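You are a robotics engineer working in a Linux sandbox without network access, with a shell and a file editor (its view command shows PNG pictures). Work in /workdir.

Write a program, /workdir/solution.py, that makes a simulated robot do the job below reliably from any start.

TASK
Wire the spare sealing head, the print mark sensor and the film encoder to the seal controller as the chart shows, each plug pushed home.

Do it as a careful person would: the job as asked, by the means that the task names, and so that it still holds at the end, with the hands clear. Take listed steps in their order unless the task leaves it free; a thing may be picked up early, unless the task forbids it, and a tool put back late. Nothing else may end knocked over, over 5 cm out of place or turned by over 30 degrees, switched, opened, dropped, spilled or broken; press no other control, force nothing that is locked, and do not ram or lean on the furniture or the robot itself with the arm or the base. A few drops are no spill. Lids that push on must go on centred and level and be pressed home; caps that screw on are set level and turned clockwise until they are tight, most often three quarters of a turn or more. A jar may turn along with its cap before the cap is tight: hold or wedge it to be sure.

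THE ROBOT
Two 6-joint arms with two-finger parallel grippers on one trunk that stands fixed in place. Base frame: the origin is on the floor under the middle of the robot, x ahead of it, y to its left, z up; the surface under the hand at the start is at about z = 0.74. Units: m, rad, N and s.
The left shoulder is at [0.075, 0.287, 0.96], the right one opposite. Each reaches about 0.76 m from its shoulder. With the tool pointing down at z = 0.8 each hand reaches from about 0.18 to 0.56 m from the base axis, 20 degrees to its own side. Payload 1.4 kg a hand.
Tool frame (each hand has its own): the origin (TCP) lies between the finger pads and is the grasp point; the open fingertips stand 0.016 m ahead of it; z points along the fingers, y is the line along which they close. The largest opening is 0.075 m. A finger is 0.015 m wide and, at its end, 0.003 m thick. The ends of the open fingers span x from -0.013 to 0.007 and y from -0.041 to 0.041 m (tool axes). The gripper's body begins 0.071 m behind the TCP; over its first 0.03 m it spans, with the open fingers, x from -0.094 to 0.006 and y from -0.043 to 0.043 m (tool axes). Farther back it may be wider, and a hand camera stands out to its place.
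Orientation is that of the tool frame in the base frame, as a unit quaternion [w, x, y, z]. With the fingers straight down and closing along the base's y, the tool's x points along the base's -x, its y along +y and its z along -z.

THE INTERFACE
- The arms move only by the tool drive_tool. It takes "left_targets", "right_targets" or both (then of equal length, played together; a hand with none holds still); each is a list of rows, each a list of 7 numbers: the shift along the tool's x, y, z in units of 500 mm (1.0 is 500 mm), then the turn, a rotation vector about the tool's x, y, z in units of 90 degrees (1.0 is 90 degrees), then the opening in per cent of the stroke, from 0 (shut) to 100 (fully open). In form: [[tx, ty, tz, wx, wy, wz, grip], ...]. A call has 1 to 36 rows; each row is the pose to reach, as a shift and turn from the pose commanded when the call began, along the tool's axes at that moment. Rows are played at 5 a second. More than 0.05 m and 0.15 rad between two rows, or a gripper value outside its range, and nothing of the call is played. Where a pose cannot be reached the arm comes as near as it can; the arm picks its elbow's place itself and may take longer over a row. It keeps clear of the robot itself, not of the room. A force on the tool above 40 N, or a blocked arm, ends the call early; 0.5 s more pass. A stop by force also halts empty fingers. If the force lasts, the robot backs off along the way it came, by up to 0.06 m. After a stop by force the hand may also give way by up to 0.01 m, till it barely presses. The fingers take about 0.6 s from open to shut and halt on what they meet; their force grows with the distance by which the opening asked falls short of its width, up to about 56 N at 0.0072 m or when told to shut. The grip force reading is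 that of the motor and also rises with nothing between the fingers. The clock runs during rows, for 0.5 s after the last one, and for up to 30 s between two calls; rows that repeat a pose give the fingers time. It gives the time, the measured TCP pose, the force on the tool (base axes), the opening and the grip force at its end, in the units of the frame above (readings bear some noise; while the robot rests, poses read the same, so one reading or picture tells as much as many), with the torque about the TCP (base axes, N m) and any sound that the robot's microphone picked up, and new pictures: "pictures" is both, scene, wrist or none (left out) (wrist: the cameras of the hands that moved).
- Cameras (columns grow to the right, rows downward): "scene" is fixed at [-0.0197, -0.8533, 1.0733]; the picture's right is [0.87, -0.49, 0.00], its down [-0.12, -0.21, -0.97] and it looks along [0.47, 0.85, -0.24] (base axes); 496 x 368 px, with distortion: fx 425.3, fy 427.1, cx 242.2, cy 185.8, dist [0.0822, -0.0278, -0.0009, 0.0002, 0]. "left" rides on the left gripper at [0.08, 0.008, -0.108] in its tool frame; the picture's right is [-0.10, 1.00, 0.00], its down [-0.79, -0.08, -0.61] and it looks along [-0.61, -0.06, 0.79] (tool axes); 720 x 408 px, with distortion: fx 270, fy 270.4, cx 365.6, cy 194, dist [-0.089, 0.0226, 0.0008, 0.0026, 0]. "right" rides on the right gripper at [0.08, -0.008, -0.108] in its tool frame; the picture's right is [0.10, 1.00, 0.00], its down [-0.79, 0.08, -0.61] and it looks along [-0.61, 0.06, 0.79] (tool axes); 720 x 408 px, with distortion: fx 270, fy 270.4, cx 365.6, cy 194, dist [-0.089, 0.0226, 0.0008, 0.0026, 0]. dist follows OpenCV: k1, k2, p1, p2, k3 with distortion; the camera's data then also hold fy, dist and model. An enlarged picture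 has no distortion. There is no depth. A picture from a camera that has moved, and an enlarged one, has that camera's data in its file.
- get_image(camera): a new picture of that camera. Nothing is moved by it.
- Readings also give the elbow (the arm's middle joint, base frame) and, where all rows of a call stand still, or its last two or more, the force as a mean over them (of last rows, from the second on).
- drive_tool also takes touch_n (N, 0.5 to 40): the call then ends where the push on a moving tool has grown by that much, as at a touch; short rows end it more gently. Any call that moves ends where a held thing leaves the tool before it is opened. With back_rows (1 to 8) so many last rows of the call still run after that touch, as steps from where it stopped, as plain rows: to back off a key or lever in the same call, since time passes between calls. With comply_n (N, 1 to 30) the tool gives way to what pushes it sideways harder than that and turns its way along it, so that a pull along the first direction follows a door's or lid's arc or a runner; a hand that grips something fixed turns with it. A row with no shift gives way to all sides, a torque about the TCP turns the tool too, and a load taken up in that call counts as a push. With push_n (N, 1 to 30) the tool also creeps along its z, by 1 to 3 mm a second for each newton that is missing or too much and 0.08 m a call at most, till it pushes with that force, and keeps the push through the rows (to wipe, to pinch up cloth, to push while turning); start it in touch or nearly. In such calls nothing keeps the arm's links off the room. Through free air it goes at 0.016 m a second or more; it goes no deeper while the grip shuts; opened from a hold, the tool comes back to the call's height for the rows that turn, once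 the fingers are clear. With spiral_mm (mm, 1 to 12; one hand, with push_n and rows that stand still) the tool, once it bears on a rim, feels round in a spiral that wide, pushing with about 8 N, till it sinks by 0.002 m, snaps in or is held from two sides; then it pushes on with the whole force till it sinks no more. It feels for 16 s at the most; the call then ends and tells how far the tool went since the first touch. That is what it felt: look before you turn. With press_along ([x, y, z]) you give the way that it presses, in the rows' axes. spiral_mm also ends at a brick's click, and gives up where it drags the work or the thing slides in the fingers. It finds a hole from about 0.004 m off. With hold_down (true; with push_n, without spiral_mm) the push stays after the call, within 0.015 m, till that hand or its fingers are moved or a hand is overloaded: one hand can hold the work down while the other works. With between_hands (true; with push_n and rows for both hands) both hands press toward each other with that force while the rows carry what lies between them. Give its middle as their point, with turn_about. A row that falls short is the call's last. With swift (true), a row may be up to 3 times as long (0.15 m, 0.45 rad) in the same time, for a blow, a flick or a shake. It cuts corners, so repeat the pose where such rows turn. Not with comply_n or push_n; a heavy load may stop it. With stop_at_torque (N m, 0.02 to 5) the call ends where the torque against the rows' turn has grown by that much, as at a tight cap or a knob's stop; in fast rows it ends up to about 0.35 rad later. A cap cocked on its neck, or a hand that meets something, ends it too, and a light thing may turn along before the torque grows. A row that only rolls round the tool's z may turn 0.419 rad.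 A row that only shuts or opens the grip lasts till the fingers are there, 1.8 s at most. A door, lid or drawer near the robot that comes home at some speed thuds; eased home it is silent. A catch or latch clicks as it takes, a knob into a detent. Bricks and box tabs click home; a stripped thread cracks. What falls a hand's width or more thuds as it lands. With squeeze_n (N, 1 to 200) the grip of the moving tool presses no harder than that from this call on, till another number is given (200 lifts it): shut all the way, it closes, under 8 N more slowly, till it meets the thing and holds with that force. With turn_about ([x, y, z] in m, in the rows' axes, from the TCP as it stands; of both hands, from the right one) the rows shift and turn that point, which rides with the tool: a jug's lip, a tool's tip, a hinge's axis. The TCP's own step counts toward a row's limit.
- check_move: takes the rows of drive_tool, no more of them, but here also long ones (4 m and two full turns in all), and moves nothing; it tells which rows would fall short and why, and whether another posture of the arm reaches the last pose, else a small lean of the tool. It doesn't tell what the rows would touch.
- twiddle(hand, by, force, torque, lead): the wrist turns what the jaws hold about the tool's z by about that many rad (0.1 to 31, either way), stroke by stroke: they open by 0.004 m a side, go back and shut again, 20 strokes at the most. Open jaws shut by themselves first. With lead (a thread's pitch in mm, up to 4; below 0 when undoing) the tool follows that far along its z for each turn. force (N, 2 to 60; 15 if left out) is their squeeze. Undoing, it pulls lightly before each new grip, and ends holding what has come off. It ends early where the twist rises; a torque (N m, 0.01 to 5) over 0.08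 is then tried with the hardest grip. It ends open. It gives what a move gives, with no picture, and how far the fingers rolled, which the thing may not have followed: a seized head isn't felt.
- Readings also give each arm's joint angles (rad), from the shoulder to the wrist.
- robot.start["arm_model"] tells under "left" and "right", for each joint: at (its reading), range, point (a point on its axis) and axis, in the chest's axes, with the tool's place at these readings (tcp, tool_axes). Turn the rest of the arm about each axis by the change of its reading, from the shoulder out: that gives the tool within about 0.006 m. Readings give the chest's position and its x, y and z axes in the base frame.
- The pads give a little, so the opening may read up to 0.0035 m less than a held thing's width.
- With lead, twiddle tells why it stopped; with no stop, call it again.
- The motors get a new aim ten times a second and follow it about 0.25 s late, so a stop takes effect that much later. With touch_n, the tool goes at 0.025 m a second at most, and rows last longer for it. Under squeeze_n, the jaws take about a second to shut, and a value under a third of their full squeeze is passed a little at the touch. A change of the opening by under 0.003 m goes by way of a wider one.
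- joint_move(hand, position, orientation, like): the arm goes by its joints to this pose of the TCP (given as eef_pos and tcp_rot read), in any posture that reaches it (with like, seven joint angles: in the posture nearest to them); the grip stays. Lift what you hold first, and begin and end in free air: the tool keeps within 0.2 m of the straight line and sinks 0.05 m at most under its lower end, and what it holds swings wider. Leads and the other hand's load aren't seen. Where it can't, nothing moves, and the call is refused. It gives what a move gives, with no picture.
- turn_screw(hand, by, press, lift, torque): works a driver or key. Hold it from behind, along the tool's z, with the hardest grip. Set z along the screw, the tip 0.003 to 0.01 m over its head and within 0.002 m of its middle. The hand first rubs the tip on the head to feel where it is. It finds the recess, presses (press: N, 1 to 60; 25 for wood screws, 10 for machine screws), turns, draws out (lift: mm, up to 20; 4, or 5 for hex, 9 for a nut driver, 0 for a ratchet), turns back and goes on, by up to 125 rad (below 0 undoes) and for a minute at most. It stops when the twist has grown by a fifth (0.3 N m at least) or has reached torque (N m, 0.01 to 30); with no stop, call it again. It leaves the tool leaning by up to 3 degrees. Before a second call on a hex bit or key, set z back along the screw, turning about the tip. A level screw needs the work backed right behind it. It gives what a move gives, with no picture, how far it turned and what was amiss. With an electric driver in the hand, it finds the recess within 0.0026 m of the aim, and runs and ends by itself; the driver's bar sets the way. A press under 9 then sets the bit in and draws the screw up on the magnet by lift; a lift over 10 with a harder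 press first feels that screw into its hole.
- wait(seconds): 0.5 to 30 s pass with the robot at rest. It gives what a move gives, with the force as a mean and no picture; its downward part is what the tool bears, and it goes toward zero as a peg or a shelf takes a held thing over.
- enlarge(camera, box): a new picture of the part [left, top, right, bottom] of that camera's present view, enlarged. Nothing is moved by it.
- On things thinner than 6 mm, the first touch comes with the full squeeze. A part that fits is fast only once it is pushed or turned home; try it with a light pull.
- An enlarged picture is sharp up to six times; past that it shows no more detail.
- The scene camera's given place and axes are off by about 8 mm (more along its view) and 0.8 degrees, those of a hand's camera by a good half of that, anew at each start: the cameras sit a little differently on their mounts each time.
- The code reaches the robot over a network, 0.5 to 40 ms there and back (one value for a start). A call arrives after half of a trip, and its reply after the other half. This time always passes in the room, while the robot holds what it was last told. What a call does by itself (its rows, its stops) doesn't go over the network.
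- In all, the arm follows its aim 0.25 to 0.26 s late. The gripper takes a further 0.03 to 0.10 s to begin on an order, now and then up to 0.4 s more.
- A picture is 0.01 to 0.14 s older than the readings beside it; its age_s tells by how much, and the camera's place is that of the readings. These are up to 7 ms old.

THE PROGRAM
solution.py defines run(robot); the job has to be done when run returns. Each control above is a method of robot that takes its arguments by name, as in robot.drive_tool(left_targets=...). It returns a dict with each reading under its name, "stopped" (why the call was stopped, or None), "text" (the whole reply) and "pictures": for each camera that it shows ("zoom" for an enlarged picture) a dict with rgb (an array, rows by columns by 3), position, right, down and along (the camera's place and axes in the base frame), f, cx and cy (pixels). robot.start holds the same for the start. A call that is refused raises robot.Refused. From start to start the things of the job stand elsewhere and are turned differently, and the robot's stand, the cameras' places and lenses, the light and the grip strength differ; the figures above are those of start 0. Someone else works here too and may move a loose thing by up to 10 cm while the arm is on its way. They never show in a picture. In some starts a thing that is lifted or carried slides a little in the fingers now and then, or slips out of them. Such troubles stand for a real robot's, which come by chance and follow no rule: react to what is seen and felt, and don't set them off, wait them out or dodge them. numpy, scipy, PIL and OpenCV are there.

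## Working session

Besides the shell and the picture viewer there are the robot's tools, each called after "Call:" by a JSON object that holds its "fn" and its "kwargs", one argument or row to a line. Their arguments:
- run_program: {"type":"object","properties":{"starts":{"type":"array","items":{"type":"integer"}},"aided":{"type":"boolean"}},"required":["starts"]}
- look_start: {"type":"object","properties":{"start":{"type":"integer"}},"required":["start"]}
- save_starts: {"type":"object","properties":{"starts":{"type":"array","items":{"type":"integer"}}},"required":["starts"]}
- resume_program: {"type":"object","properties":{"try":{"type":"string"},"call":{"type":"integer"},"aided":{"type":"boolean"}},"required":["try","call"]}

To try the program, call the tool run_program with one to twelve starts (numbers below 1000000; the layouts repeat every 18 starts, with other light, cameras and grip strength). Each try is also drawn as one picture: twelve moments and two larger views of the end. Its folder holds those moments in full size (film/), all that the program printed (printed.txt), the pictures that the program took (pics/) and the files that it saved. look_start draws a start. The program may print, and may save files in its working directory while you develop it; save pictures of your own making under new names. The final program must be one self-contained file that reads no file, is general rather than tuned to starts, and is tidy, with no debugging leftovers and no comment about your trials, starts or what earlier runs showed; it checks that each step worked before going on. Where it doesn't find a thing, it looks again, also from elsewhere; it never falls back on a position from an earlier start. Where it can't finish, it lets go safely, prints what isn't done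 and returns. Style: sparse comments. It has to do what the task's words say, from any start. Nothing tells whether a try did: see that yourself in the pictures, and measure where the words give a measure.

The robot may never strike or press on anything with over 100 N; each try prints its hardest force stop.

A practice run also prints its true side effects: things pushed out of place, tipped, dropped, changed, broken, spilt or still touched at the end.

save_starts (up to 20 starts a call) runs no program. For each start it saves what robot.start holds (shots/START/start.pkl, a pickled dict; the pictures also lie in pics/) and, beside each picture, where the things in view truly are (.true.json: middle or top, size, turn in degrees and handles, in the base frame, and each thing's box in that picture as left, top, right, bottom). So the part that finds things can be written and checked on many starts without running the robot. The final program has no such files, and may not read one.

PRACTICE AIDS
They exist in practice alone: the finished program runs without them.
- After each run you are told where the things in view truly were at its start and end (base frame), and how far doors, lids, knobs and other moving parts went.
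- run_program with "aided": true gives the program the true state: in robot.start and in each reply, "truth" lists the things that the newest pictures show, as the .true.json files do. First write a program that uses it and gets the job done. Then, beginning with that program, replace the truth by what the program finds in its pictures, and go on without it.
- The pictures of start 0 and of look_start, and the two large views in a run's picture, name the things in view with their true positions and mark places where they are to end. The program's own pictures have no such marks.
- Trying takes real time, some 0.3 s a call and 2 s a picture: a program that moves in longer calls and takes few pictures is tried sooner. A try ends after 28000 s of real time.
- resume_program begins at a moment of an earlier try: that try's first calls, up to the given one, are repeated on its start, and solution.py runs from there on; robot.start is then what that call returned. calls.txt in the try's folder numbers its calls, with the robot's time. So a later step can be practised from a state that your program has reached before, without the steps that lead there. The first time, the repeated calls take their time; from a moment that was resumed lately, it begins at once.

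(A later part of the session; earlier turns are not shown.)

```bash
sed -n 260,700p /workdir/solution.py
```

```text
    _, likeness, _, (i, j) = cv2.minMaxLoc(cv2.matchTemplate(view, drawing, cv2.TM_CCOEFF_NORMED))
    return likeness, guess @ pose((0, 2 * (wide - i) * MM, 2 * (high - j) * MM))


# ---------------------------------------------------------------- arm kinematics

JOINTS = [0, 1, 3, 4, 5, 6]


class Chain:
    def __init__(self, model, chest):
        self.at = np.array(model["at"])[JOINTS]
        self.limits = np.array(model["range"])[JOINTS]
        self.points = apply(chest, np.array(model["point"])[JOINTS])
        self.axes = unit(np.array(model["axis"])[JOINTS] @ chest[:3, :3].T)
        self.tool = chest @ pose(model["tcp"], Rotation.from_matrix(np.array(model["tool_axes"]).T).as_matrix())

    def forward(self, q):
        """The tool's pose, and each joint's point and axis."""
        T, points, axes = np.eye(4), np.zeros((6, 3)), np.zeros((6, 3))
        for i in range(6):
            points[i], axes[i] = apply(T, self.points[i]), T[:3, :3] @ self.axes[i]
            R = rot(self.axes[i] * (q[i] - self.at[i]))
            T = T @ pose(self.points[i] - R @ self.points[i], R)
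        return T @ self.tool, points, axes

    def solve(self, target, q):
        """Joint angles for a tool pose and their least distance from a limit (below 0: out of reach)."""
        q = np.array(q, float)
        for _ in range(40):
            T, points, axes = self.forward(q)
            miss = np.r_[target[:3, 3] - T[:3, 3], 0.3 * rotvec(target[:3, :3] @ T[:3, :3].T)]
            if np.linalg.norm(miss) < 2e-4:
                room = np.minimum(q - self.limits[:, 0], self.limits[:, 1] - q)
                return q, min(room.min(), (2.95 - q[2]) / 2, (q[2] - 0.3) / 3)
            J = np.r_[np.cross(axes, T[:3, 3] - points).T, 0.3 * axes.T]
            step = np.linalg.solve(J.T @ J + 1e-5 * np.eye(6), J.T @ miss)
            q += step * min(1, 0.4 / np.abs(step).max())
            q[2], q[5] = np.clip(q[2], 0.1, 3.05), wrap(q[5])
        return q, -1 - np.linalg.norm(miss)

    def loads(self, q):
        """Rough torques of the arm's weight about its joints (N m)."""
        T, points, axes = self.forward(q)
        masses = ((1, 1.2, (points[1] + points[2]) / 2), (2, 1.0, (points[2] + points[3]) / 2),
                  (3, 0.4, points[4]), (5, 0.9, apply(T, (-0.04, 0, -0.12))))
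        return np.array([sum(axes[i] @ np.cross(centre - points[i], (0, 0, -9.8 * mass))
                             for link, mass, centre in masses if link >= i) for i in range(6)])


# ---------------------------------------------------------------- the fingers in the picture

def on_finger(points, side, width):
    """Tool coordinates of (x, thickness, height over the tip) in mm."""
    x, thickness, height = np.array(points, float).T
    return np.stack([x * MM, side * (width / 2 + thickness * MM), (16 - height) * MM], -1)


def finger_edges(width):
    lines = (((6, 3.1, 1.5), (6, 7.3, 25), 10, (0, 1, 0)), ((6, 7.9, 28), (6, 13.8, 42), 6, (0, 1, 0)),
             ((6, 1.4, 0), (6, 2.5, 0), 4, (0, 0, 1)), ((3, 0, 0.2), (-3, 0, 0.2), 5, (0, 0, 1)),
             ((-7, 0, 2), (-29, 0.7, 25), 12, (-1, 0, 0.7)))
    points, ways = [], []
    for side in (-1, 1):
        for a, b, count, outward in lines:
            line = on_finger(np.linspace(a, b, count), side, width)
            points.append(line)
            ways += [[unit(np.multiply(outward, (1.0, side, 1))), unit(line[1] - line[0])]] * count
    return np.vstack(points), np.array(ways)


FINGER = ((0, -6, 3.1), (26, -30, 7.5), (44, -46, 14), (76, -82, 28))


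def gripper_parts(width):
    """Convex pieces of the gripper in the tool's frame."""
    parts = [np.array([(x, y, z) for x in (-0.094, 0.008) for y in (-0.045, 0.045) for z in (-0.068, -0.1)])]
    for side in (-1, 1):
        for pair in zip(FINGER, FINGER[1:]):
            corners = [(x, t, h) for h, front, thick in pair for x, t in ((6, 0), (6, thick), (front, 0), (front, 3))]
            parts.append(on_finger(corners, side, width))
    return parts


def cover(shot, parts, grow):
    """A mask of convex parts given in the camera's axes."""
    mask = np.zeros(shot.rgb.shape[:2], np.uint8)
    for corners in parts:
        dense = (corners[:, None] + corners[None]).reshape(-1, 3) / 2
        dense = dense[dense[:, 2] > 0.02]
        if len(dense) > 2:
            cv2.fillConvexPoly(mask, cv2.convexHull(np.clip(shot.pixels(dense), -9e3, 9e3).astype(np.int32)), 1)
    return cv2.dilate(mask, np.ones((2 * grow + 1,) * 2, np.uint8))


def find_mount(wide, close, given, width):
    """The camera's true pose on the tool, from the fingers' outline; None if that is not seen."""
    points, ways = finger_edges(width)
    tool = inv(given)
    seen, turned = apply(tool, points), ways @ tool[:3, :3].T
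    brighter = np.full((len(points), 3), 3 ** -0.5)
    normal = wide.find_edges(seen, turned, brighter, 1, 0)[1]
    steps = np.arange(-18, 19) * MM
    shifts = np.stack(np.meshgrid(steps[3:-3], steps[3:-3], steps[::2]), -1).reshape(-1, 3)
    at, grey = wide.pixels(seen + shifts[:, None]), np.log(wide.image.mean(2) + 20)
    contrast = np.minimum(wide.sample(at + 1.5 * normal, grey) - wide.sample(at - 1.5 * normal, grey), 0.6)
    start = np.r_[shifts[contrast.mean(1).argmax()] @ tool[:3, :3], 0, 0, 0]

    def measure(x, reach):
        T = tool @ twist(x)
        found, across, size = close.find_edges(apply(T, points), ways @ T[:3, :3].T, brighter, reach, 0.1)
        return (lambda x: np.sum((close.pixels(apply(tool @ twist(x), points)) - found) * across, 1),
                np.minimum(size / 0.25, 1))

    x, _, misses = fit_edges(measure, np.diag([0.006 ** 2] * 3 + [0.006 ** 2] * 3), (6, 4, 3, 2), start)
    if min(np.mean(np.abs(half) < 0.7) for half in np.split(misses, 2)) < 0.3:
        return None
    return inv(tool @ twist(x))


# ---------------------------------------------------------------- the plugs

# A plug's frame lies on the front of its body: x along the pins, z up. Length, width, height and pins in mm.
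PLUGS = {"red": (32, 34, 16, 19), "green": (32, 16, 14, 14), "blue": (32, 16, 15, 13), "yellow": (32, 15, 15, 10),
         "cable": (32, 6, 6, 0)}
ROUNDING = 3 * MM
SLEEVE = (12.0, 4.9, 3.2)


def tint(image, colour):
    """How strongly the pixels have a lead's colour: about 0.5 on it, below 0.1 elsewhere."""
    r, g, b = np.moveaxis(image, -1, 0)
    if colour == "red":
        excess = r - np.maximum(1.6 * g, b + 0.5 * g)
    elif colour == "green":
        excess = 1.5 * (g - np.maximum(r, b))
    elif colour == "blue":
        excess = b - np.maximum(1.3 * r, g)
    else:
        excess = np.minimum(1.5 * np.minimum(g - b - 0.15 * r, 1.6 * (g - 0.45 * r)), 3 * (r - g) + 0.3 * r)
    return excess / (image.max(-1) + 15)


def leads_in(shot, colours=COLOURS):
    return (np.max([tint(shot.image, colour) for colour in colours], 0) > 0.2).astype(np.float32)


def bridged_tint(shot, colour):
    """A picture's tint, carried on under other leads that lie across."""
    own = tint(shot.image, colour)
    across = cv2.dilate(leads_in(shot, set(COLOURS) - {colour}), np.ones((3, 3)))
    return np.maximum(own, across * cv2.morphologyEx(own, cv2.MORPH_CLOSE, np.ones((9, 9))))


def box_corners(low, high):
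    return np.array([(x, y, z) for x in (low[0], high[0]) for y in (low[1], high[1]) for z in (low[2], high[2])])


def plug_box(colour):
    length, width, height, _ = np.array(PLUGS[colour]) * MM
    return np.array([-length, -width / 2, -height / 2]), np.array([0, width / 2, height / 2])


def fixed_boxes(seated):
    """The devices, the chart and the seated plugs as lowest and highest corners in the rig's frame."""
    boxes = [((90, -400, -40), (300, 400, 400))]
    for device in DEVICES.values():
        y, half = device["y"], device["half"]
        boxes += [((0, y - half, -40), (120, y + half, 38)), ((6, y - half + 5, -40), (120, y + half - 5, device["top"]))]
    boxes += [((-60, y - PLUGS[colour][1] / 2, -40), (0, y + PLUGS[colour][1] / 2, 9)) for colour, y in seated]
    return np.array(boxes) * MM


def sleeve_points(colour):
    a = np.arange(12) * 30 * DEG
    rings = [(PLUGS[colour][0], SLEEVE[1]), (PLUGS[colour][0] + SLEEVE[0], SLEEVE[2])]
    return np.vstack([np.c_[0 * a - back, radius * np.cos(a), radius * np.sin(a)] for back, radius in rings]) * MM


def outline(corners, radius, eye):
    """Outline points of a rounded convex body as seen from the eye, with their outward directions."""
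    view = unit(corners.mean(0) - eye)
    across = unit(np.cross(view, (0.3, 0.5, 0.8)))
    plane = (corners - eye) @ np.c_[across, np.cross(view, across)] / ((corners - eye) @ view)[:, None]
    hull = corners[cv2.convexHull(np.float32(1000 * plane), returnPoints=False)[:, 0]]
    ends = np.roll(hull, -1, 0)
    spans = np.cross(ends - hull, unit(hull - eye))
    normals = unit(spans) * np.sign(np.sum(spans * (hull - corners.mean(0))))
    points, outward = [], []
    for start, end, span, normal, following in zip(hull, ends, spans, normals, np.roll(normals, -1, 0)):
        count = int(np.linalg.norm(span) / MM + 0.5)
        points += [start + (end - start) * (k + 0.5) / count for k in range(count)]
        outward += [normal] * count
        count = int(np.linalg.norm(following - normal) * radius / MM + 0.5)
        points += [end] * count
        outward += [unit(normal + (following - normal) * (k + 0.5) / count) for k in range(count)]
    return np.array(points) + radius * np.array(outward), np.array(outward)


def within(points, edge, outward):
    """Which points appear inside an outline."""
    return np.all(points @ outward.T < np.sum(edge * outward, 1) + 0.3 * MM, 1)


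def plug_outline(colour, eye):
    """The visible outline of body and sleeve: points, outward directions, and which are the sleeve's."""
    low, high = plug_box(colour)
    body = outline(box_corners(low + ROUNDING, high - ROUNDING), ROUNDING, eye)
    sleeve = outline(sleeve_points(colour), 0, eye)
    behind = eye[0] < low[0]
    shown = np.r_[~(within(body[0], *sleeve) & behind), ~within(sleeve[0], *body) | behind]
    dark = np.arange(len(shown)) >= len(body[0])
    return np.r_[body[0], sleeve[0]][shown], np.r_[body[1], sleeve[1]][shown], dark[shown]


def edge_likeness(inner, outer, colour, dark):
    """How much the colours on either side look like the edge of a plug's body, or of its sleeve."""
    own, other = (np.clip(tint(side, colour) / 0.3, 0, 1) for side in (inner, outer))
    rise = np.log((outer.max(-1) + 12) / (inner.max(-1) + 12))
    body = np.maximum(own - other, 0.8 * np.minimum(np.abs(rise), 0.6) * np.clip(own + 0.5 - 1.5 * other, 0, 1))
    return np.clip(np.where(dark, np.minimum(1.5 * rise, 1) * (1 - own), body), 0, 1)


def plug_edges(shot, colour, seen, reach):
    """The model's outline points with the pixels found for them, the directions across and the weights."""
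    points, outward, dark = plug_outline(colour, inv(seen)[:3, 3])
    tangent = np.cross(outward, unit(points - inv(seen)[:3, 3]))
    at, across, profile = shot.profiles(apply(seen, points), np.stack([outward, tangent], 1) @ seen[:3, :3].T, reach + 3)
    shown = 255 * profile ** (1 / 2.2)
    likeness = edge_likeness(shown[:, :-6], shown[:, 6:], colour, dark[:, None])
    step = np.linalg.norm(profile[:, 2:] - profile[:, :-2], axis=2)[:, 1:-1]
    shift, weights = best_peaks(step, likeness * step[:, 1:-1] / (step.max(1, keepdims=True) + 1e-9))
    weights *= (weights > 0.15) * shot.inside(at)
    return points, at + shift[:, None] * across, across, weights


def search_plug(shot, colour, guess, prior):
    """The likeliest of many poses drawn round a guess, as a twist from it."""
    points, outward, dark = plug_outline(colour, inv(guess)[:3, 3])
    random, middle, spread = np.random.default_rng(0), np.zeros(6), prior
    for margin in (1.6 * MM, 1.0 * MM, 0.6 * MM, 0.4 * MM):
        x = random.multivariate_normal(middle, spread, 500)
        inner, outer = (shot.sample(shot.pixels(apply(guess, p + np.cross(x[:, None, 3:], p) + x[:, None, :3])))
                        for p in (points - margin * outward, points + margin * outward))
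        score = edge_likeness(inner, outer, colour, dark).mean(1) - 0.002 * np.sum(x @ np.linalg.inv(prior) * x, 1)
        best = x[np.argsort(-score)[:25]]
        middle, spread = best.mean(0), 1.5 * np.cov(best.T) + 0.002 * prior
    return middle


def fit_plug(shot, colour, guess, spread):
    """The plug's pose in the camera, and the share of its outline that agrees; spread in mm and degrees."""
    def measure(x, reach):
        points, found, across, weights = plug_edges(shot, colour, guess @ twist(x), reach)
        return lambda x: np.sum((shot.pixels(apply(guess @ twist(x), points)) - found) * across, 1), weights

    prior = np.diag(np.multiply(spread, [MM] * 3 + [DEG] * 3) ** 2)
    x, _, misses = fit_edges(measure, prior, (5, 3, 2, 2), search_plug(shot, colour, guess, prior))
    return guess @ twist(x), np.mean(np.abs(misses) < 1)


def plug_likeness(shot, shade, colour, poses):
    """For poses in the camera: coloured body, plain surroundings, dark sleeve and the cable behind it."""
    length, width, height, _ = PLUGS[colour]
    grid = np.array([(x, y, z) for x in np.linspace(2 - length, -2, 5) for y in (2 - width / 2, 0, width / 2 - 2)
                     for z in (2 - height / 2, height / 2 - 1)])
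    ring = np.array([(4, y, 0) for y in np.linspace(-0.4, 0.4, 5) * width] + [(-length - 6, -9, 0), (-length - 6, 9, 0)] +
                    [(x, s * (width / 2 + 6), 0) for x in np.linspace(-length, 0, 5) for s in (-1, 1)])
    sleeve = np.array([(-length - back, 0, 0.5) for back in (6, 8, 10)])
    cable = np.array([(-length - back, 0, 0) for back in (15, 18, 21)])

    def read(points, image):
        at = shot.pixels(np.einsum("nij,kj->nki", poses[:, :3, :3], points * MM) + poses[:, None, :3, 3])
        return shot.sample(at, image) * shot.inside(at, 0)

    level = np.median(read(ring, shot.image.max(2)), 1, keepdims=True) + 1
    dark = np.clip(2 - 2.8 * read(sleeve, shot.image.max(2)) / level, 0, 1) * (1 - read(sleeve, shade))
    body = read(grid, shade).mean(1) - read(ring, shade).mean(1)
    return 0.6 * body + 0.25 * dark.mean(1) + 0.15 * read(cable, shade).mean(1)


def lying_plugs(shot, colour, rig):
    """Plugs of a colour on the table, as (likeness, pose), the best first."""
    z = TABLE + PLUGS[colour][2] / 2 * MM
    x, y = np.meshgrid(rig[0, 3] + np.arange(-0.3, 0.08, MM), rig[1, 3] + np.arange(-0.65, 0.65, MM), indexing="ij")
    floor = np.stack([x, y, z + 0 * x], -1)
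    seen = apply(inv(shot.camera), floor)
    at = shot.pixels(seen)
    devices = cover(shot, [apply(inv(shot.camera) @ rig, box_corners(*box)) for box in fixed_boxes([])], 1)
    free = (apply(inv(rig), floor)[..., 0] < 0) | (shot.sample(at, devices) == 0)
    usable = free & shot.open_at(at) & (seen[..., 2] > 0.5 * np.abs(seen[..., :2]).max(-1))
    shade = np.clip(bridged_tint(shot, colour) / 0.3, 0, 1)
    mask = (usable & (shot.sample(at, shade) > 0.67)).astype(np.uint8)
    thickness = cv2.distanceTransform(cv2.morphologyEx(mask, cv2.MORPH_CLOSE, np.ones((3, 3))), cv2.DIST_L2, 5)
    count, labels = cv2.connectedComponents((thickness > 0.38 * min(PLUGS[colour][:2])).astype(np.uint8))
    plugs = []
    for label in range(1, count):
        middle = np.average(floor[labels == label], 0, thickness[labels == label] ** 4)
        poses = np.array([flat(*middle, yaw) @ pose((PLUGS[colour][0] / 2 * MM + dx, dy, 0))
                          for yaw in np.arange(0, 360, 6) * DEG
                          for dx in np.arange(-6, 7, 2) * MM for dy in np.arange(-4, 5, 2) * MM])
        likeness = plug_likeness(shot, shade, colour, inv(shot.camera) @ poses)
        if likeness.max() > 0.5:
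            plugs.append((likeness.max(), poses[likeness.argmax()]))
    return sorted(plugs, key=lambda plug: -plug[0])


# ---------------------------------------------------------------- a hand and what is known of its errors

# A hand's errors: joint offsets, give under the arm's weight, the camera's turn, and slack that changes with motion.
SLACK = 0.22 * DEG
ERROR_SPREAD = np.r_[np.array([1.5, 1.5, 1.5, 3.5, 3.5, 3.5, 0.15, 0.15, 0.5, 0.4, 0.4, 0.4]) * DEG, [SLACK] * 6]
LOOSE = np.diag([0.02 ** 2] * 3 + [0.1 ** 2] * 3)
STROKE = 0.075


class Setback(Exception):
    """A step did not work out."""


class Cramped(Setback):
    def __init__(self, plug):
        super().__init__("there is no room to take the plug")
        self.plug = plug


class Estimate:
    """A Kalman filter of the rig's place (x, y, yaw) and both hands' errors."""

    def __init__(self):
        self.x = np.r_[0.5, 0, 0, np.zeros(36)]
        self.P = np.diag(np.r_[0.1, 0.15, 0.3, ERROR_SPREAD, ERROR_SPREAD] ** 2)
        self.seated = []

    def rig(self, x=None):
        x = self.x if x is None else x
        return flat(x[0], x[1], TABLE + SOCKET_Z * MM, x[2])

    def socket(self, y):
        return self.rig() @ pose((0, y * MM, 0))

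    def forget_slack(self, part, kept):
        keep = np.ones(len(self.x))
        keep[part.stop - 6:part.stop] = kept
        self.x, self.P = self.x * keep, self.P * np.outer(keep, keep) + np.diag((1 - keep ** 2) * SLACK ** 2)

    def update(self, predict, information, evidence):
        """Takes in a measurement of predict(x) in information form."""
        x, before = self.x.copy(), np.linalg.inv(self.P)
        for _ in range(3):
            y, J = jacobian(predict, x)
            H = before + J.T @ information @ J
            x = x + np.linalg.solve(H, J.T @ (evidence - information @ y) - before @ (x - self.x))
        self.x, self.P = x, np.linalg.inv(H)


class Hand:
    def __init__(self, robot, name, estimate):
        self.robot, self.name, self.estimate = robot, name, estimate
        self.side = 1 if name == "left" else -1
        self.part = slice(3, 21) if name == "left" else slice(21, 39)
        start = robot.start
        self.chain = Chain(start["arm_model"][name], pose(start["chest position"]))
        self.q = self.chain.at
        self.note(start)
        self.given = self.mount = inv(self.read) @ Shot(start["pictures"][name]).read
        self.command, self.opening, self.gains = self.read, STROKE, 1.0
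        self.colour, self.held, self.snapped, self.adrift = None, None, False, False

    def note(self, reply):
        w, x, y, z = reply[self.name + "_tcp_rot"]
        self.read = pose(reply[self.name + "_eef_pos"], Rotation.from_quat([x, y, z, w]).as_matrix())
        self.angles = [float(angle) for angle in reply[self.name + "_joint angles"]]
        q = np.array(self.angles)[JOINTS]
        self.estimate.forget_slack(self.part, np.exp(-np.abs(q - self.q) / 0.15))
        self.q, self.width = q, reply[self.name + "_width"]

    def bend(self, q, x=None, slack=1.0):
        """What turns a pose as read at these joint angles into the true one."""
        e = (self.estimate.x if x is None else x)[self.part]
        extra = e[:6] + slack * e[12:]
        extra[1:4] += e[6:9] * self.chain.loads(q)[1:4]
        return self.chain.forward(q + extra)[0] @ inv(self.chain.forward(q)[0])

    def tool(self, x=None):
        return self.bend(self.q, x) @ self.read

    def camera_on_tool(self, x=None):
        return pose(turn=rot((self.estimate.x if x is None else x)[self.part][9:12])) @ self.mount

    def camera(self, x=None):
        return self.tool(x) @ self.camera_on_tool(x)

    def holds(self):
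        return self.held is not None and self.width > PLUGS[self.colour][1] * MM - 0.005

    def hold(self):
        """The tool's pose in the frame of the plug that it holds."""
        return inv(self.camera_on_tool() @ self.held)

    def reading_for(self, target):
        """The reading at which the tool is truly at the target, the joint angles there and their room."""
        q, wanted = self.q, target
        for _ in range(2):
            q, room = self.chain.solve(wanted, q)
            if room < -0.9:
                break
            wanted = inv(self.bend(q, slack=np.exp(-np.abs(q - self.q) / 0.15))) @ target
        return wanted, q, room

    def within_reach(self, target):
        """The target, or a pose a little lower or nearer to the shoulder if the arm cannot take it."""
        ways = [unit(self.chain.points[1] - target[:3, 3])] + [np.array([0, 0, -1])] * int(target[2, 3] > TABLE + 0.16)
        nearby = (pose(size * way) @ target for size in np.arange(0, 0.07, 0.012) for way in ways)
        return next((T for T in nearby if self.reading_for(T)[2] > 2 * DEG), target)

    # ------------------------------------------------------------ moving

    def drive(self, rows, **options):
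        reply = self.robot.drive_tool(**{self.name + "_targets": [[float(v) for v in row] for row in rows]}, **options)
        self.note(reply)
        self.snapped |= "snap" in str(reply.get("heard"))
        return reply

    def row(self, target):
        shift, turn = np.split(untwist(inv(self.command) @ target), 2)
        return [*(shift / 0.5), *(turn / (np.pi / 2)), 100 * min(self.opening / STROKE, 1)]

    def follow(self, poses, step=0.04, turn=0.12, rest=1, **options):
        """Commands the tool along straight lines through poses given as readings; tells what stopped it."""
        path, last = [], self.command
        for target in poses:
            change = untwist(inv(last) @ target)
            count = int(max(np.linalg.norm(change[:3]) / step, np.linalg.norm(change[3:]) / turn)) + 1
            path += [last @ twist(change * k / count) for k in range(1, count + 1)]
            last = target
        path += [last] * rest
        for first in range(0, len(path), 24):
            piece = path[first:first + 24]
            reply = self.drive([self.row(T) for T in piece], **options)
            shift, turn = np.split(untwist(inv(self.read) @ piece[-1]), 2)
```

```bash
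sed -n 700,1120p /workdir/solution.py
```

```text
            shift, turn = np.split(untwist(inv(self.read) @ piece[-1]), 2)
            short = "out of reach" in reply["text"] and (np.linalg.norm(shift) > 0.006 or np.linalg.norm(turn) > 0.03)
            trouble = reply["stopped"] or ("the place is out of reach" if short else None)
            self.command = piece[-1]
            if trouble:
                self.command, self.adrift = self.read, True
                break
        return trouble

    def go(self, *targets, **options):
        """Goes through true poses, turning the way that the joints allow."""
        path, q, place = [], self.q, self.command[:3, 3]
        for target in targets:
            wanted, goal, room = self.reading_for(self.within_reach(target))
            shares = np.linspace(0, 1, int(np.abs(goal - q).max() / 0.5) + 2)[1:-1] if room > -0.9 else []
            path += [pose(place + s * (wanted[:3, 3] - place), self.chain.forward(q + s * (goal - q))[0][:3, :3])
                     for s in shares] + [wanted]
            q, place = goal, wanted[:3, 3]
        trouble = self.follow(path, **options)
        if trouble:
            raise Setback(trouble)
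        if self.adrift:
            self.command_anew()

    def command_anew(self):
        """Rows are relative, and a stop leaves the commanded pose uncertain; a move by the joints pins it down."""
        x, y, z, w = Rotation.from_matrix(self.command[:3, :3]).as_quat().tolist()
        with suppress(self.robot.Refused):
            reply = self.robot.joint_move(hand=self.name, position=self.command[:3, 3].tolist(),
                                          orientation=[w, x, y, z], like=self.angles)
            self.note(reply)
            self.adrift = bool(reply["stopped"])
            if self.adrift:
                self.command = self.read

    def correct(self, target):
        """Moves the command by what is missing to a true pose nearby."""
        trouble = self.follow([self.command @ inv(self.read) @ self.reading_for(target)[0]], rest=0)
        if trouble:
            raise Setback(trouble)

    def set_fingers(self, opening):
        self.opening = opening
        self.follow([self.command], rest=3)

    # ------------------------------------------------------------ looking

    def shot(self, picture):
        shot = Shot(picture, self.gains)
        shot.camera = self.camera()
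        parts = [apply(inv(self.mount), part) for part in gripper_parts(self.width)]
        plugs = [(colour, inv(shot.camera) @ self.estimate.socket(y)) for colour, y in self.estimate.seated]
        plugs += [(self.colour, self.held)] * (self.held is not None)
        shot.hidden = cover(shot, parts + [apply(T, box_corners(*plug_box(colour))) for colour, T in plugs], 4)
        return shot

    def look(self):
        picture = self.robot.get_image(camera=self.name)["pictures"][self.name]
        self.read = Shot(picture).read @ inv(self.given)
        return self.shot(picture)

    def zoom(self, wide, point, times):
        """An enlarged picture round a point given in the camera's axes."""
        size = wide.size / times
        corner = np.clip(wide.pixels(np.asarray(point)) - size / 2, 0, wide.size - size)
        box = [int(round(v)) for v in (*corner, *(corner + size))]
        return self.shot(self.robot.enlarge(camera=self.name, box=box)["pictures"]["zoom"])

    def rig_seen(self, x=None):
        return inv(self.camera(x)) @ self.estimate.rig(x)

    def fit_rig(self, shots, guess, prior, reaches, used=True):
        def measure(x, reach):
            T = guess @ twist(x)
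            found = [shot.find_edges(apply(T, FACE_POINTS), FACE_WAYS @ T[:3, :3].T, FACE_STEPS, reach, FACE_LEAST)
                     for shot in shots]

            def residuals(x):
                points = apply(guess @ twist(x), FACE_POINTS)
                return np.hstack([np.sum((s.pixels(points) - f[0]) * f[1], 1) for s, f in zip(shots, found)])
            return residuals, np.hstack([np.minimum(f[2] / 0.2, 1) * used for f in found])

        x, covariance, misses = fit_edges(measure, prior, reaches)
        return x, covariance, np.sum(np.abs(misses) < 0.6), np.sum(np.isfinite(misses))

    def sight_rig(self, shots, guess=None):
        """Corrects the estimate by the socket faces in the pictures; tells how many edge points agreed."""
        self.estimate.forget_slack(self.part, 0.9)
        if guess is None:
            guess = self.rig_seen()
            J = jacobian(lambda x: untwist(inv(guess) @ self.rig_seen(x)), self.estimate.x)[1]
            prior = J @ self.estimate.P @ J.T + np.diag([3e-4 ** 2] * 3 + [1e-3 ** 2] * 3)
        else:
            prior = LOOSE
        best = None
        for reaches in ((3, 2, 2), (7, 5, 3, 2, 2), (12, 9, 6, 4, 3, 2, 2)):
            fit = self.fit_rig(shots, guess, prior, reaches)
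            best = fit if best is None or fit[2] > best[2] else best
            if best[2] > 0.85 * best[3]:
                break
        x, covariance, agreed, found = best
        if agreed < max(40, 0.62 * found):
            return 0
        H = np.linalg.inv(covariance)
        self.estimate.update(lambda x: untwist(inv(guess) @ self.rig_seen(x)), H - np.linalg.inv(prior), H @ x)
        for shot in shots:
            shot.camera = self.camera()
        return agreed

    def seek_rig(self, wide):
        """Finds the rig without a close guess."""
        seen = inv(self.camera())
        matches = [match_face(wide, "controller", seen @ flat(x, 0, TABLE + SOCKET_Z * MM, yaw), 90, 35)
                   for x in 0.25 + 0.19 * 1.05 ** np.arange(14) for yaw in np.arange(-18, 19, 3) * DEG]
        fits = []
        for _, guess in sorted(matches, key=lambda m: -m[0])[:5]:
            for half in (0.15, 0.25, 0.4):
                x, _, agreed, _ = self.fit_rig([wide], guess, LOOSE, (4, 3, 2), np.abs(FACE_POINTS[:, 1]) < half)
                guess = guess @ twist(x)
            fits.append((agreed, guess))
        agreed, guess = max(fits, key=lambda fit: fit[0])
        return agreed > 250 and self.sight_rig([wide], guess) > 0


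# ---------------------------------------------------------------- choosing a grip

Plug = namedtuple("Plug", "colour pose shot")
# tool: the tool's pose in the frame of the lying plug; square: the same once the fingers have squared the plug.
Grip = namedtuple("Grip", "cost angles tool square opening high upright")
NO_GRIP = 12.0


def middle(plug):
    return apply(plug.pose, (-PLUGS[plug.colour][0] / 2 * MM, 0, 0))


@lru_cache
def grips(colour):
    """The ways to take a lying plug, the plainest first; upright ones are fit for plugging in."""
    _, width, height, _ = np.array(PLUGS[colour]) * MM
    tips = np.vstack([on_finger([(x, t, 0) for x in (-6, 6) for t in (0, 3.1)], side, width) for side in (-1, 1)])

    def placed(R, gap):
        corners = tips @ R.T
        return pose((-0.02 - corners[:, 0].mean(), -corners[:, 1].mean(), gap - height / 2 - corners[:, 2].min()), R)

    found = []
    for flip, tilt, lean, yaw, high, spare in product((0, 180), (30, 10), (0, -9, 9, -18, 18, -27, 27),
                                                      (0, -12, 12, -24, 24), (False, True), (16, 10)):
        step = abs(width * np.sin(lean * DEG))
        if step + 0.005 * high > 0.0085:
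            continue
        gap = 0.0016 + 0.005 * high
        tool = placed(rot((0, 0, (flip + yaw) * DEG)) @ rot((lean * DEG, 0, 0)) @ leaning(tilt * DEG), gap)
        square = placed(rot((0, 0, flip * DEG)) @ leaning(tilt * DEG), gap + step / 2)
        opening = width / np.cos(yaw * DEG) + 0.013 * abs(np.tan(yaw * DEG)) + spare * MM
        cost = ((step / 0.0045) ** 2 + (step / 0.006) ** 6 + (yaw / 20) ** 2 + 0.9 * high +
                (16 - spare + 30 - tilt) / 30 + flip / 300)
        found.append(Grip(cost, (flip + yaw, lean, tilt), tool, square, opening, high, flip == 0 and tilt == 30))
    return sorted(found, key=lambda grip: grip.cost)


@lru_cache
def gripper_points(opening):
    """Points all over the gripper and its camera, in the tool's frame."""
    parts = gripper_parts(opening) + [box_corners((0.05, -0.032, -0.135), (0.105, 0.032, -0.088))]
    points = [(s * part[:, None] + (1 - s) * part[None]).reshape(-1, 3) for part in parts for s in (0.17, 0.33, 0.5)]
    return np.unique(np.vstack(points).round(4), axis=0)


def clearance(points, boxes):
    """The least distance of points from boxes, negative inside."""
    beyond = np.maximum(boxes[:, :1] - points, points - boxes[:, 1:])
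    return (np.linalg.norm(np.maximum(beyond, 0), axis=2) + np.minimum(beyond.max(2), 0)).min()


def shortfall(value, enough, unit_step):
    return max(0.0, (enough - value) / unit_step) ** 2


def crowding(shot, mask, points):
    """The share of places on the table at which the mask shows a lead."""
    points = np.c_[points[:, :2], np.full(len(points), points[:, 2].min())]
    at = shot.pixels(apply(inv(shot.camera), points))
    return np.mean(shot.sample(at, mask) * shot.inside(at))


def is_covered(plug):
    """Whether another lead lies across the plug or its sleeve."""
    low, high = plug_box(plug.colour)
    top = list(product(np.linspace(low[0] - 0.008, -0.002, 14), np.linspace(low[1], high[1], 7)[1:-1], [high[2]]))
    return crowding(plug.shot, leads_in(plug.shot, set(COLOURS) - {plug.colour}), apply(plug.pose, top)) > 0.08


def cable_pieces(plug):
    """Stretches of the cable behind a lying plug, the nearest first, each to be taken like a plug."""
    shot, points = plug.shot, []
    shade, bearings = tint(shot.image, plug.colour), heading(plug.pose) + np.arange(100, 260, 0.5) * DEG
    for distance in np.arange(0.045, 0.18, 0.012):
        ring = np.r_[middle(plug)[:2], TABLE + 0.003] + distance * np.c_[np.cos(bearings), np.sin(bearings), 0 * bearings]
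        at = shot.pixels(apply(inv(shot.camera), ring))
        found = np.convolve(shot.sample(at, shade) * shot.open_at(at), np.ones(5) / 5, "same")
        if found.max() > 0.2:
            points.append(ring[found.argmax()])
    return [Plug("cable", flat(*b, np.arctan2(a[1] - c[1], a[0] - c[0])) @ pose((0.02, 0, 0)), shot)
            for a, b, c in zip(points, points[1:], points[2:]) if np.linalg.norm(a - c) < 0.04]


def reach_cost(hand, tool):
    return shortfall(hand.reading_for(tool)[2], 12 * DEG, 4 * DEG)


def best_goal(hand, tool_on_plug, goals, bound=np.inf):
    """The cheapest of (cost, pose of the plug) when the arm's reach is counted."""
    best = bound, None
    for cost, goal in sorted(goals, key=lambda goal: goal[0]):
        if cost >= best[0]:
            break
        best = min(best, (cost + reach_cost(hand, goal @ tool_on_plug), goal), key=lambda goal: goal[0])
    return best


def best_grip(hand, plug, others, boxes, goals, allowed):
    """The cheapest allowed grip that is clear of things, within reach, and can bring the plug to a goal."""
    to_rig, shot = inv(hand.estimate.rig()), plug.shot
    low, high = plug_box(plug.colour)
    own = cover(shot, [apply(inv(shot.camera) @ plug.pose, box_corners(low - 1.5 * MM, high + 1.5 * MM))], 1)
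    mask = np.maximum(leads_in(shot) * (1 - own), leads_in(shot, set(COLOURS) - {plug.colour}) * (plug.colour in COLOURS))
    near = [other for other in others if 0.01 < np.linalg.norm(middle(other) - middle(plug)) < 0.09]
    best, onward = (NO_GRIP, None), {}
    for grip in filter(allowed, grips(plug.colour)):
        if grip.cost >= best[0]:
            break
        tool = plug.pose @ grip.tool
        points = apply(tool, gripper_points(round(grip.opening, 3)))
        cost = grip.cost + shortfall(clearance(apply(to_rig, points), boxes), 0.008, 0.003)
        for other in near:
            cost += shortfall(clearance(apply(inv(other.pose), points), np.array([plug_box(other.colour)])), 0.003, 0.003)
        for side in (-1, 1):
            swept = [(x, side * y, 0.016) for y in np.linspace(high[1] + 0.002, grip.opening / 2 + 0.004, 6)
                     for x in np.linspace(-0.008, 0.009, 6)]
            if apply(grip.tool, swept[:6])[:, 2].min() < low[2] + 0.0045:
                cost += min(15 * crowding(shot, mask, apply(tool, swept)), 4)
        if cost < best[0]:
            key = grip.square[:3, :3].round(2).tobytes()
            if key not in onward:
                onward[key] = best_goal(hand, grip.square, goals, best[0])[0]
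            cost += onward[key]
        if cost < best[0]:
            best = min(best, (cost + reach_cost(hand, tool), grip), key=lambda choice: choice[0])
    return best


# ---------------------------------------------------------------- which lead lies on which

def plan_view(shots, rig):
    """Each colour's tint on the table, by mm from the faces and from y = -650 mm, out of the nearest picture."""
    back, y = np.meshgrid(np.arange(260), np.arange(-650, 651), indexing="ij")
    floor = apply(rig, np.stack([-back, y, 0 * y + 4 - SOCKET_Z], -1) * MM)
    views, details = [], []
    for shot in shots:
        seen = apply(inv(shot.camera), floor)
        at = shot.pixels(seen)
        views.append(shot.sample(at, shot.rgb))
        details.append(shot.open_at(at) * shot.f[0] / np.linalg.norm(seen, axis=2))
    image = np.choose(np.argmax(details, 0)[..., None], views)
    return {colour: np.clip(tint(image, colour) / 0.4, 0, 1) for colour in COLOURS}


def course(shade, ends):
    """For each column of a plan view the row of a cable that runs between two ends in the rig's frame, or -1."""
    (first, row), (last, last_row) = sorted((int(np.clip(y / MM + 650, 0, 1300)), -x / MM) for x, y, _ in ends)
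    cost, steps, rows = 0.5 * np.abs(np.arange(len(shade)) - row), {}, np.full(shade.shape[1], -1)
    for column in range(first, last):
        options = [np.roll(cost, step) + 0.06 * step ** 2 for step in range(-2, 3)]
        steps[column] = np.argmin(options, 0) - 2
        cost = np.min(options, 0) - shade[:, column]
    row = np.argmin(cost + 0.5 * np.abs(np.arange(len(shade)) - last_row))
    for column in reversed(steps):
        rows[column], row = row, (row - steps[column][row]) % len(shade)
    return rows


def lies_over(shades, rig, upper, lower):
    """Whether one lead hides a part of another's cable; each is given by its two plugs."""
    top, bottom = (course(shades[ends[0].colour], [apply(inv(rig) @ plug.pose, (-back, 0, 0)) for plug in ends])
                   for ends, back in ((upper, 0), (lower, 0.046)))
    shared = np.flatnonzero((top >= 0) & (bottom >= 0) & (np.abs(top - bottom) < 15))
    return np.any((shades[upper[0].colour] - shades[lower[0].colour])[bottom[shared], shared] > 0.45)


# ---------------------------------------------------------------- the job

SIDES = {"green": 1, "red": 1, "yellow": -1, "blue": -1}
SOCKETS = ([(colour, DEVICES["controller"]["sockets"][colour]) for colour in SIDES] +
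           [(colour, DEVICES[name]["sockets"][colour])
            for colour, name in zip(SIDES, ("head", "head", "sensor", "encoder"))])
# Places of a hand in the rig's frame: x, y to its own side, z, and the tilt in degrees.
VIEWS = ((-0.21, 0.23, 0.225, 8), (-0.12, 0.11, 0.15, 3), (-0.14, 0.4, 0.15, 3))
ASIDE = (-0.19, 0.56, 0.19, 10)
RELEASE = 0.013
# How far a held plug may be from where it is expected, in mm and degrees; the flat pads centre and square it.
JUST_TAKEN, STEADY, SLIPPED = (3, 0.4, 3, 2, 7, 0.7), (1, 0.5, 1, 0.6, 2, 0.6), (5, 1.5, 4, 3, 12, 3)
STIFFNESS = np.array([80, 80, 80, 12, 12, 12])


class Job:
    def __init__(self, robot):
        self.robot, self.estimate = robot, Estimate()
        self.hands = {hand.side: hand for hand in (Hand(robot, name, self.estimate) for name in HANDS)}
        self.seated, self.plugs, self.overviews = self.estimate.seated, [], {}
        self.tries, self.pinched, self.drawn_out = Counter(), set(), set()
        self.tried_grips = defaultdict(set)

    def in_rig(self, point):
        return apply(inv(self.estimate.rig()), point)

    def outward(self, plug):
        return SIDES[plug.colour] * self.in_rig(middle(plug))[1]

    def back(self, plug):
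        return -self.in_rig(middle(plug))[0]

    def lying(self, colour, back, y, yaw):
        """The pose of a plug on the table, by its middle in the rig's frame."""
        length, _, height, _ = PLUGS[colour]
        return self.estimate.rig() @ flat(-back, y, (height / 2 - SOCKET_Z) * MM, yaw) @ pose((length / 2 * MM, 0, 0))

    # ------------------------------------------------------------ finding things

    def prepare(self, hand):
        """Finds the camera's place on the hand, its colour cast, and the rig."""
        wides, zooms, mount = [hand.robot.start["pictures"][hand.name]], [], None
        for x, y, z, tilt in ((0.36, 0.17, 0.98, -8), (0.377, 0.13, 0.937, 35), (0.33, 0.06, 0.93, 30),
                              (0.35, 0.22, 0.95, 40), (0.3, 0.15, 0.92, 20)):
            hand.go(pose((x, y * hand.side, z), leaning(tilt * DEG)))
            wides.append(hand.robot.get_image(camera=hand.name)["pictures"][hand.name])
            if mount is None:
                zooms.append(hand.robot.enlarge(camera=hand.name, box=[245, 100, 485, 236])["pictures"]["zoom"])
            if len(wides) == 2:
                table = np.median(wides[-1]["rgb"][30:150, 120:600], (0, 1)) + 1
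                hand.gains = table.mean() / table
                continue
            if mount is None:
                brightest = [Shot(dict(shots[-1], rgb=np.max([s["rgb"] for s in shots], 0))) for shots in (wides, zooms)]
                mount = find_mount(*brightest, hand.given, hand.width)
            if mount is not None:
                hand.mount = mount
                wide = hand.shot(wides[-1])
                if hand.seek_rig(wide):
                    hand.sight_rig([wide, hand.zoom(wide, apply(hand.rig_seen(), (0, 0.1 * hand.side, 0)), 2)])
                    return True
        return False

    def retire(self, hand, view=VIEWS[0]):
        x, y, z, tilt = view
        target = hand.within_reach(self.estimate.rig() @ pose((x, y * hand.side, z), leaning(tilt * DEG)))
        if np.linalg.norm(target[:3, 3] - hand.tool()[:3, 3]) > 0.03:
            hand.go(target)

    def retire_both(self):
        for hand in sorted(self.hands.values(), key=lambda hand: hand.side * self.in_rig(hand.tool()[:3, 3])[1]):
            self.retire(hand)

    def survey(self):
        """Finds the loose plugs, from further places while some are missing."""
        wanted = {colour: 2 - sum(c == colour for c, _ in self.seated) for colour in COLOURS}
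        sightings, self.plugs = [], []
        self.retire_both()
        for view in VIEWS:
            for hand in self.hands.values():
                self.retire(hand, view)
                shot = hand.look()
                hand.sight_rig([shot])
                if view == VIEWS[0]:
                    self.overviews[hand] = shot
                for colour in (colour for colour in COLOURS if wanted[colour]):
                    for likeness, T in lying_plugs(shot, colour, self.estimate.rig()):
                        distance = np.linalg.norm(T[:3, 3] - shot.camera[:3, 3])
                        sightings.append((likeness - 0.3 * distance, likeness, Plug(colour, T, shot)))
                self.retire(hand)
            self.plugs, doubtful = [], False
            for _, likeness, plug in sorted(sightings, key=lambda sighting: -sighting[0]):
                gaps = [np.linalg.norm(middle(other) - middle(plug)) for other in self.ends(plug.colour)]
                if len(gaps) < wanted[plug.colour] and min(gaps, default=1) > 0.03:
                    self.plugs.append(plug)
                    doubtful |= likeness < 0.6
            if len(self.plugs) == sum(wanted.values()) and not doubtful:
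                return

    def look_closely(self, hand, plug):
        wide = hand.look()
        hand.sight_rig([wide])
        near = [T for _, T in lying_plugs(wide, plug.colour, self.estimate.rig())
                if np.linalg.norm(T[:3, 3] - plug.pose[:3, 3]) < 0.12]
        guesses = [inv(wide.camera) @ T for T in near + [plug.pose]]
        guesses += [pose(share * guesses[0][:3, 3]) @ guesses[0] for share in (-0.15, 0.15)]
        for guess in guesses:
            seen, agreed = fit_plug(wide, plug.colour, guess, (5, 5, 3, 4, 4, 6))
            if agreed > 0.3:
                close = hand.zoom(wide, apply(seen, (-0.016, 0, 0)), 4)
                seen, agreed = fit_plug(close, plug.colour, seen, (5, 5, 5, 4, 4, 6))
                if agreed > 0.38:
                    T, half = wide.camera @ seen, PLUGS[plug.colour][0] / 2 * MM
                    return Plug(plug.colour, flat(*apply(T, (-half, 0, 0)), heading(T)) @ pose((half, 0, 0)), wide)
        raise Setback("the plug is not where it was seen")

    def sight_held(self, hand, spread=STEADY):
        """Measures the held plug and the faces in the same pictures; tells whether the faces were seen."""
        wide = hand.look()
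        close = hand.zoom(wide, apply(hand.held, (-0.005, 0, 0.003)), 3)
        seen, agreed = fit_plug(close, hand.colour, hand.held, spread)
        slipped = fit_plug(close, hand.colour, seen, SLIPPED)
        if slipped[1] > 1.15 * agreed:
            seen, agreed = slipped
        if agreed < 0.25:
            raise Setback("the plug is not seen in the fingers")
        hand.held = seen
        return hand.sight_rig([wide, close])

    # ------------------------------------------------------------ taking and laying down
```

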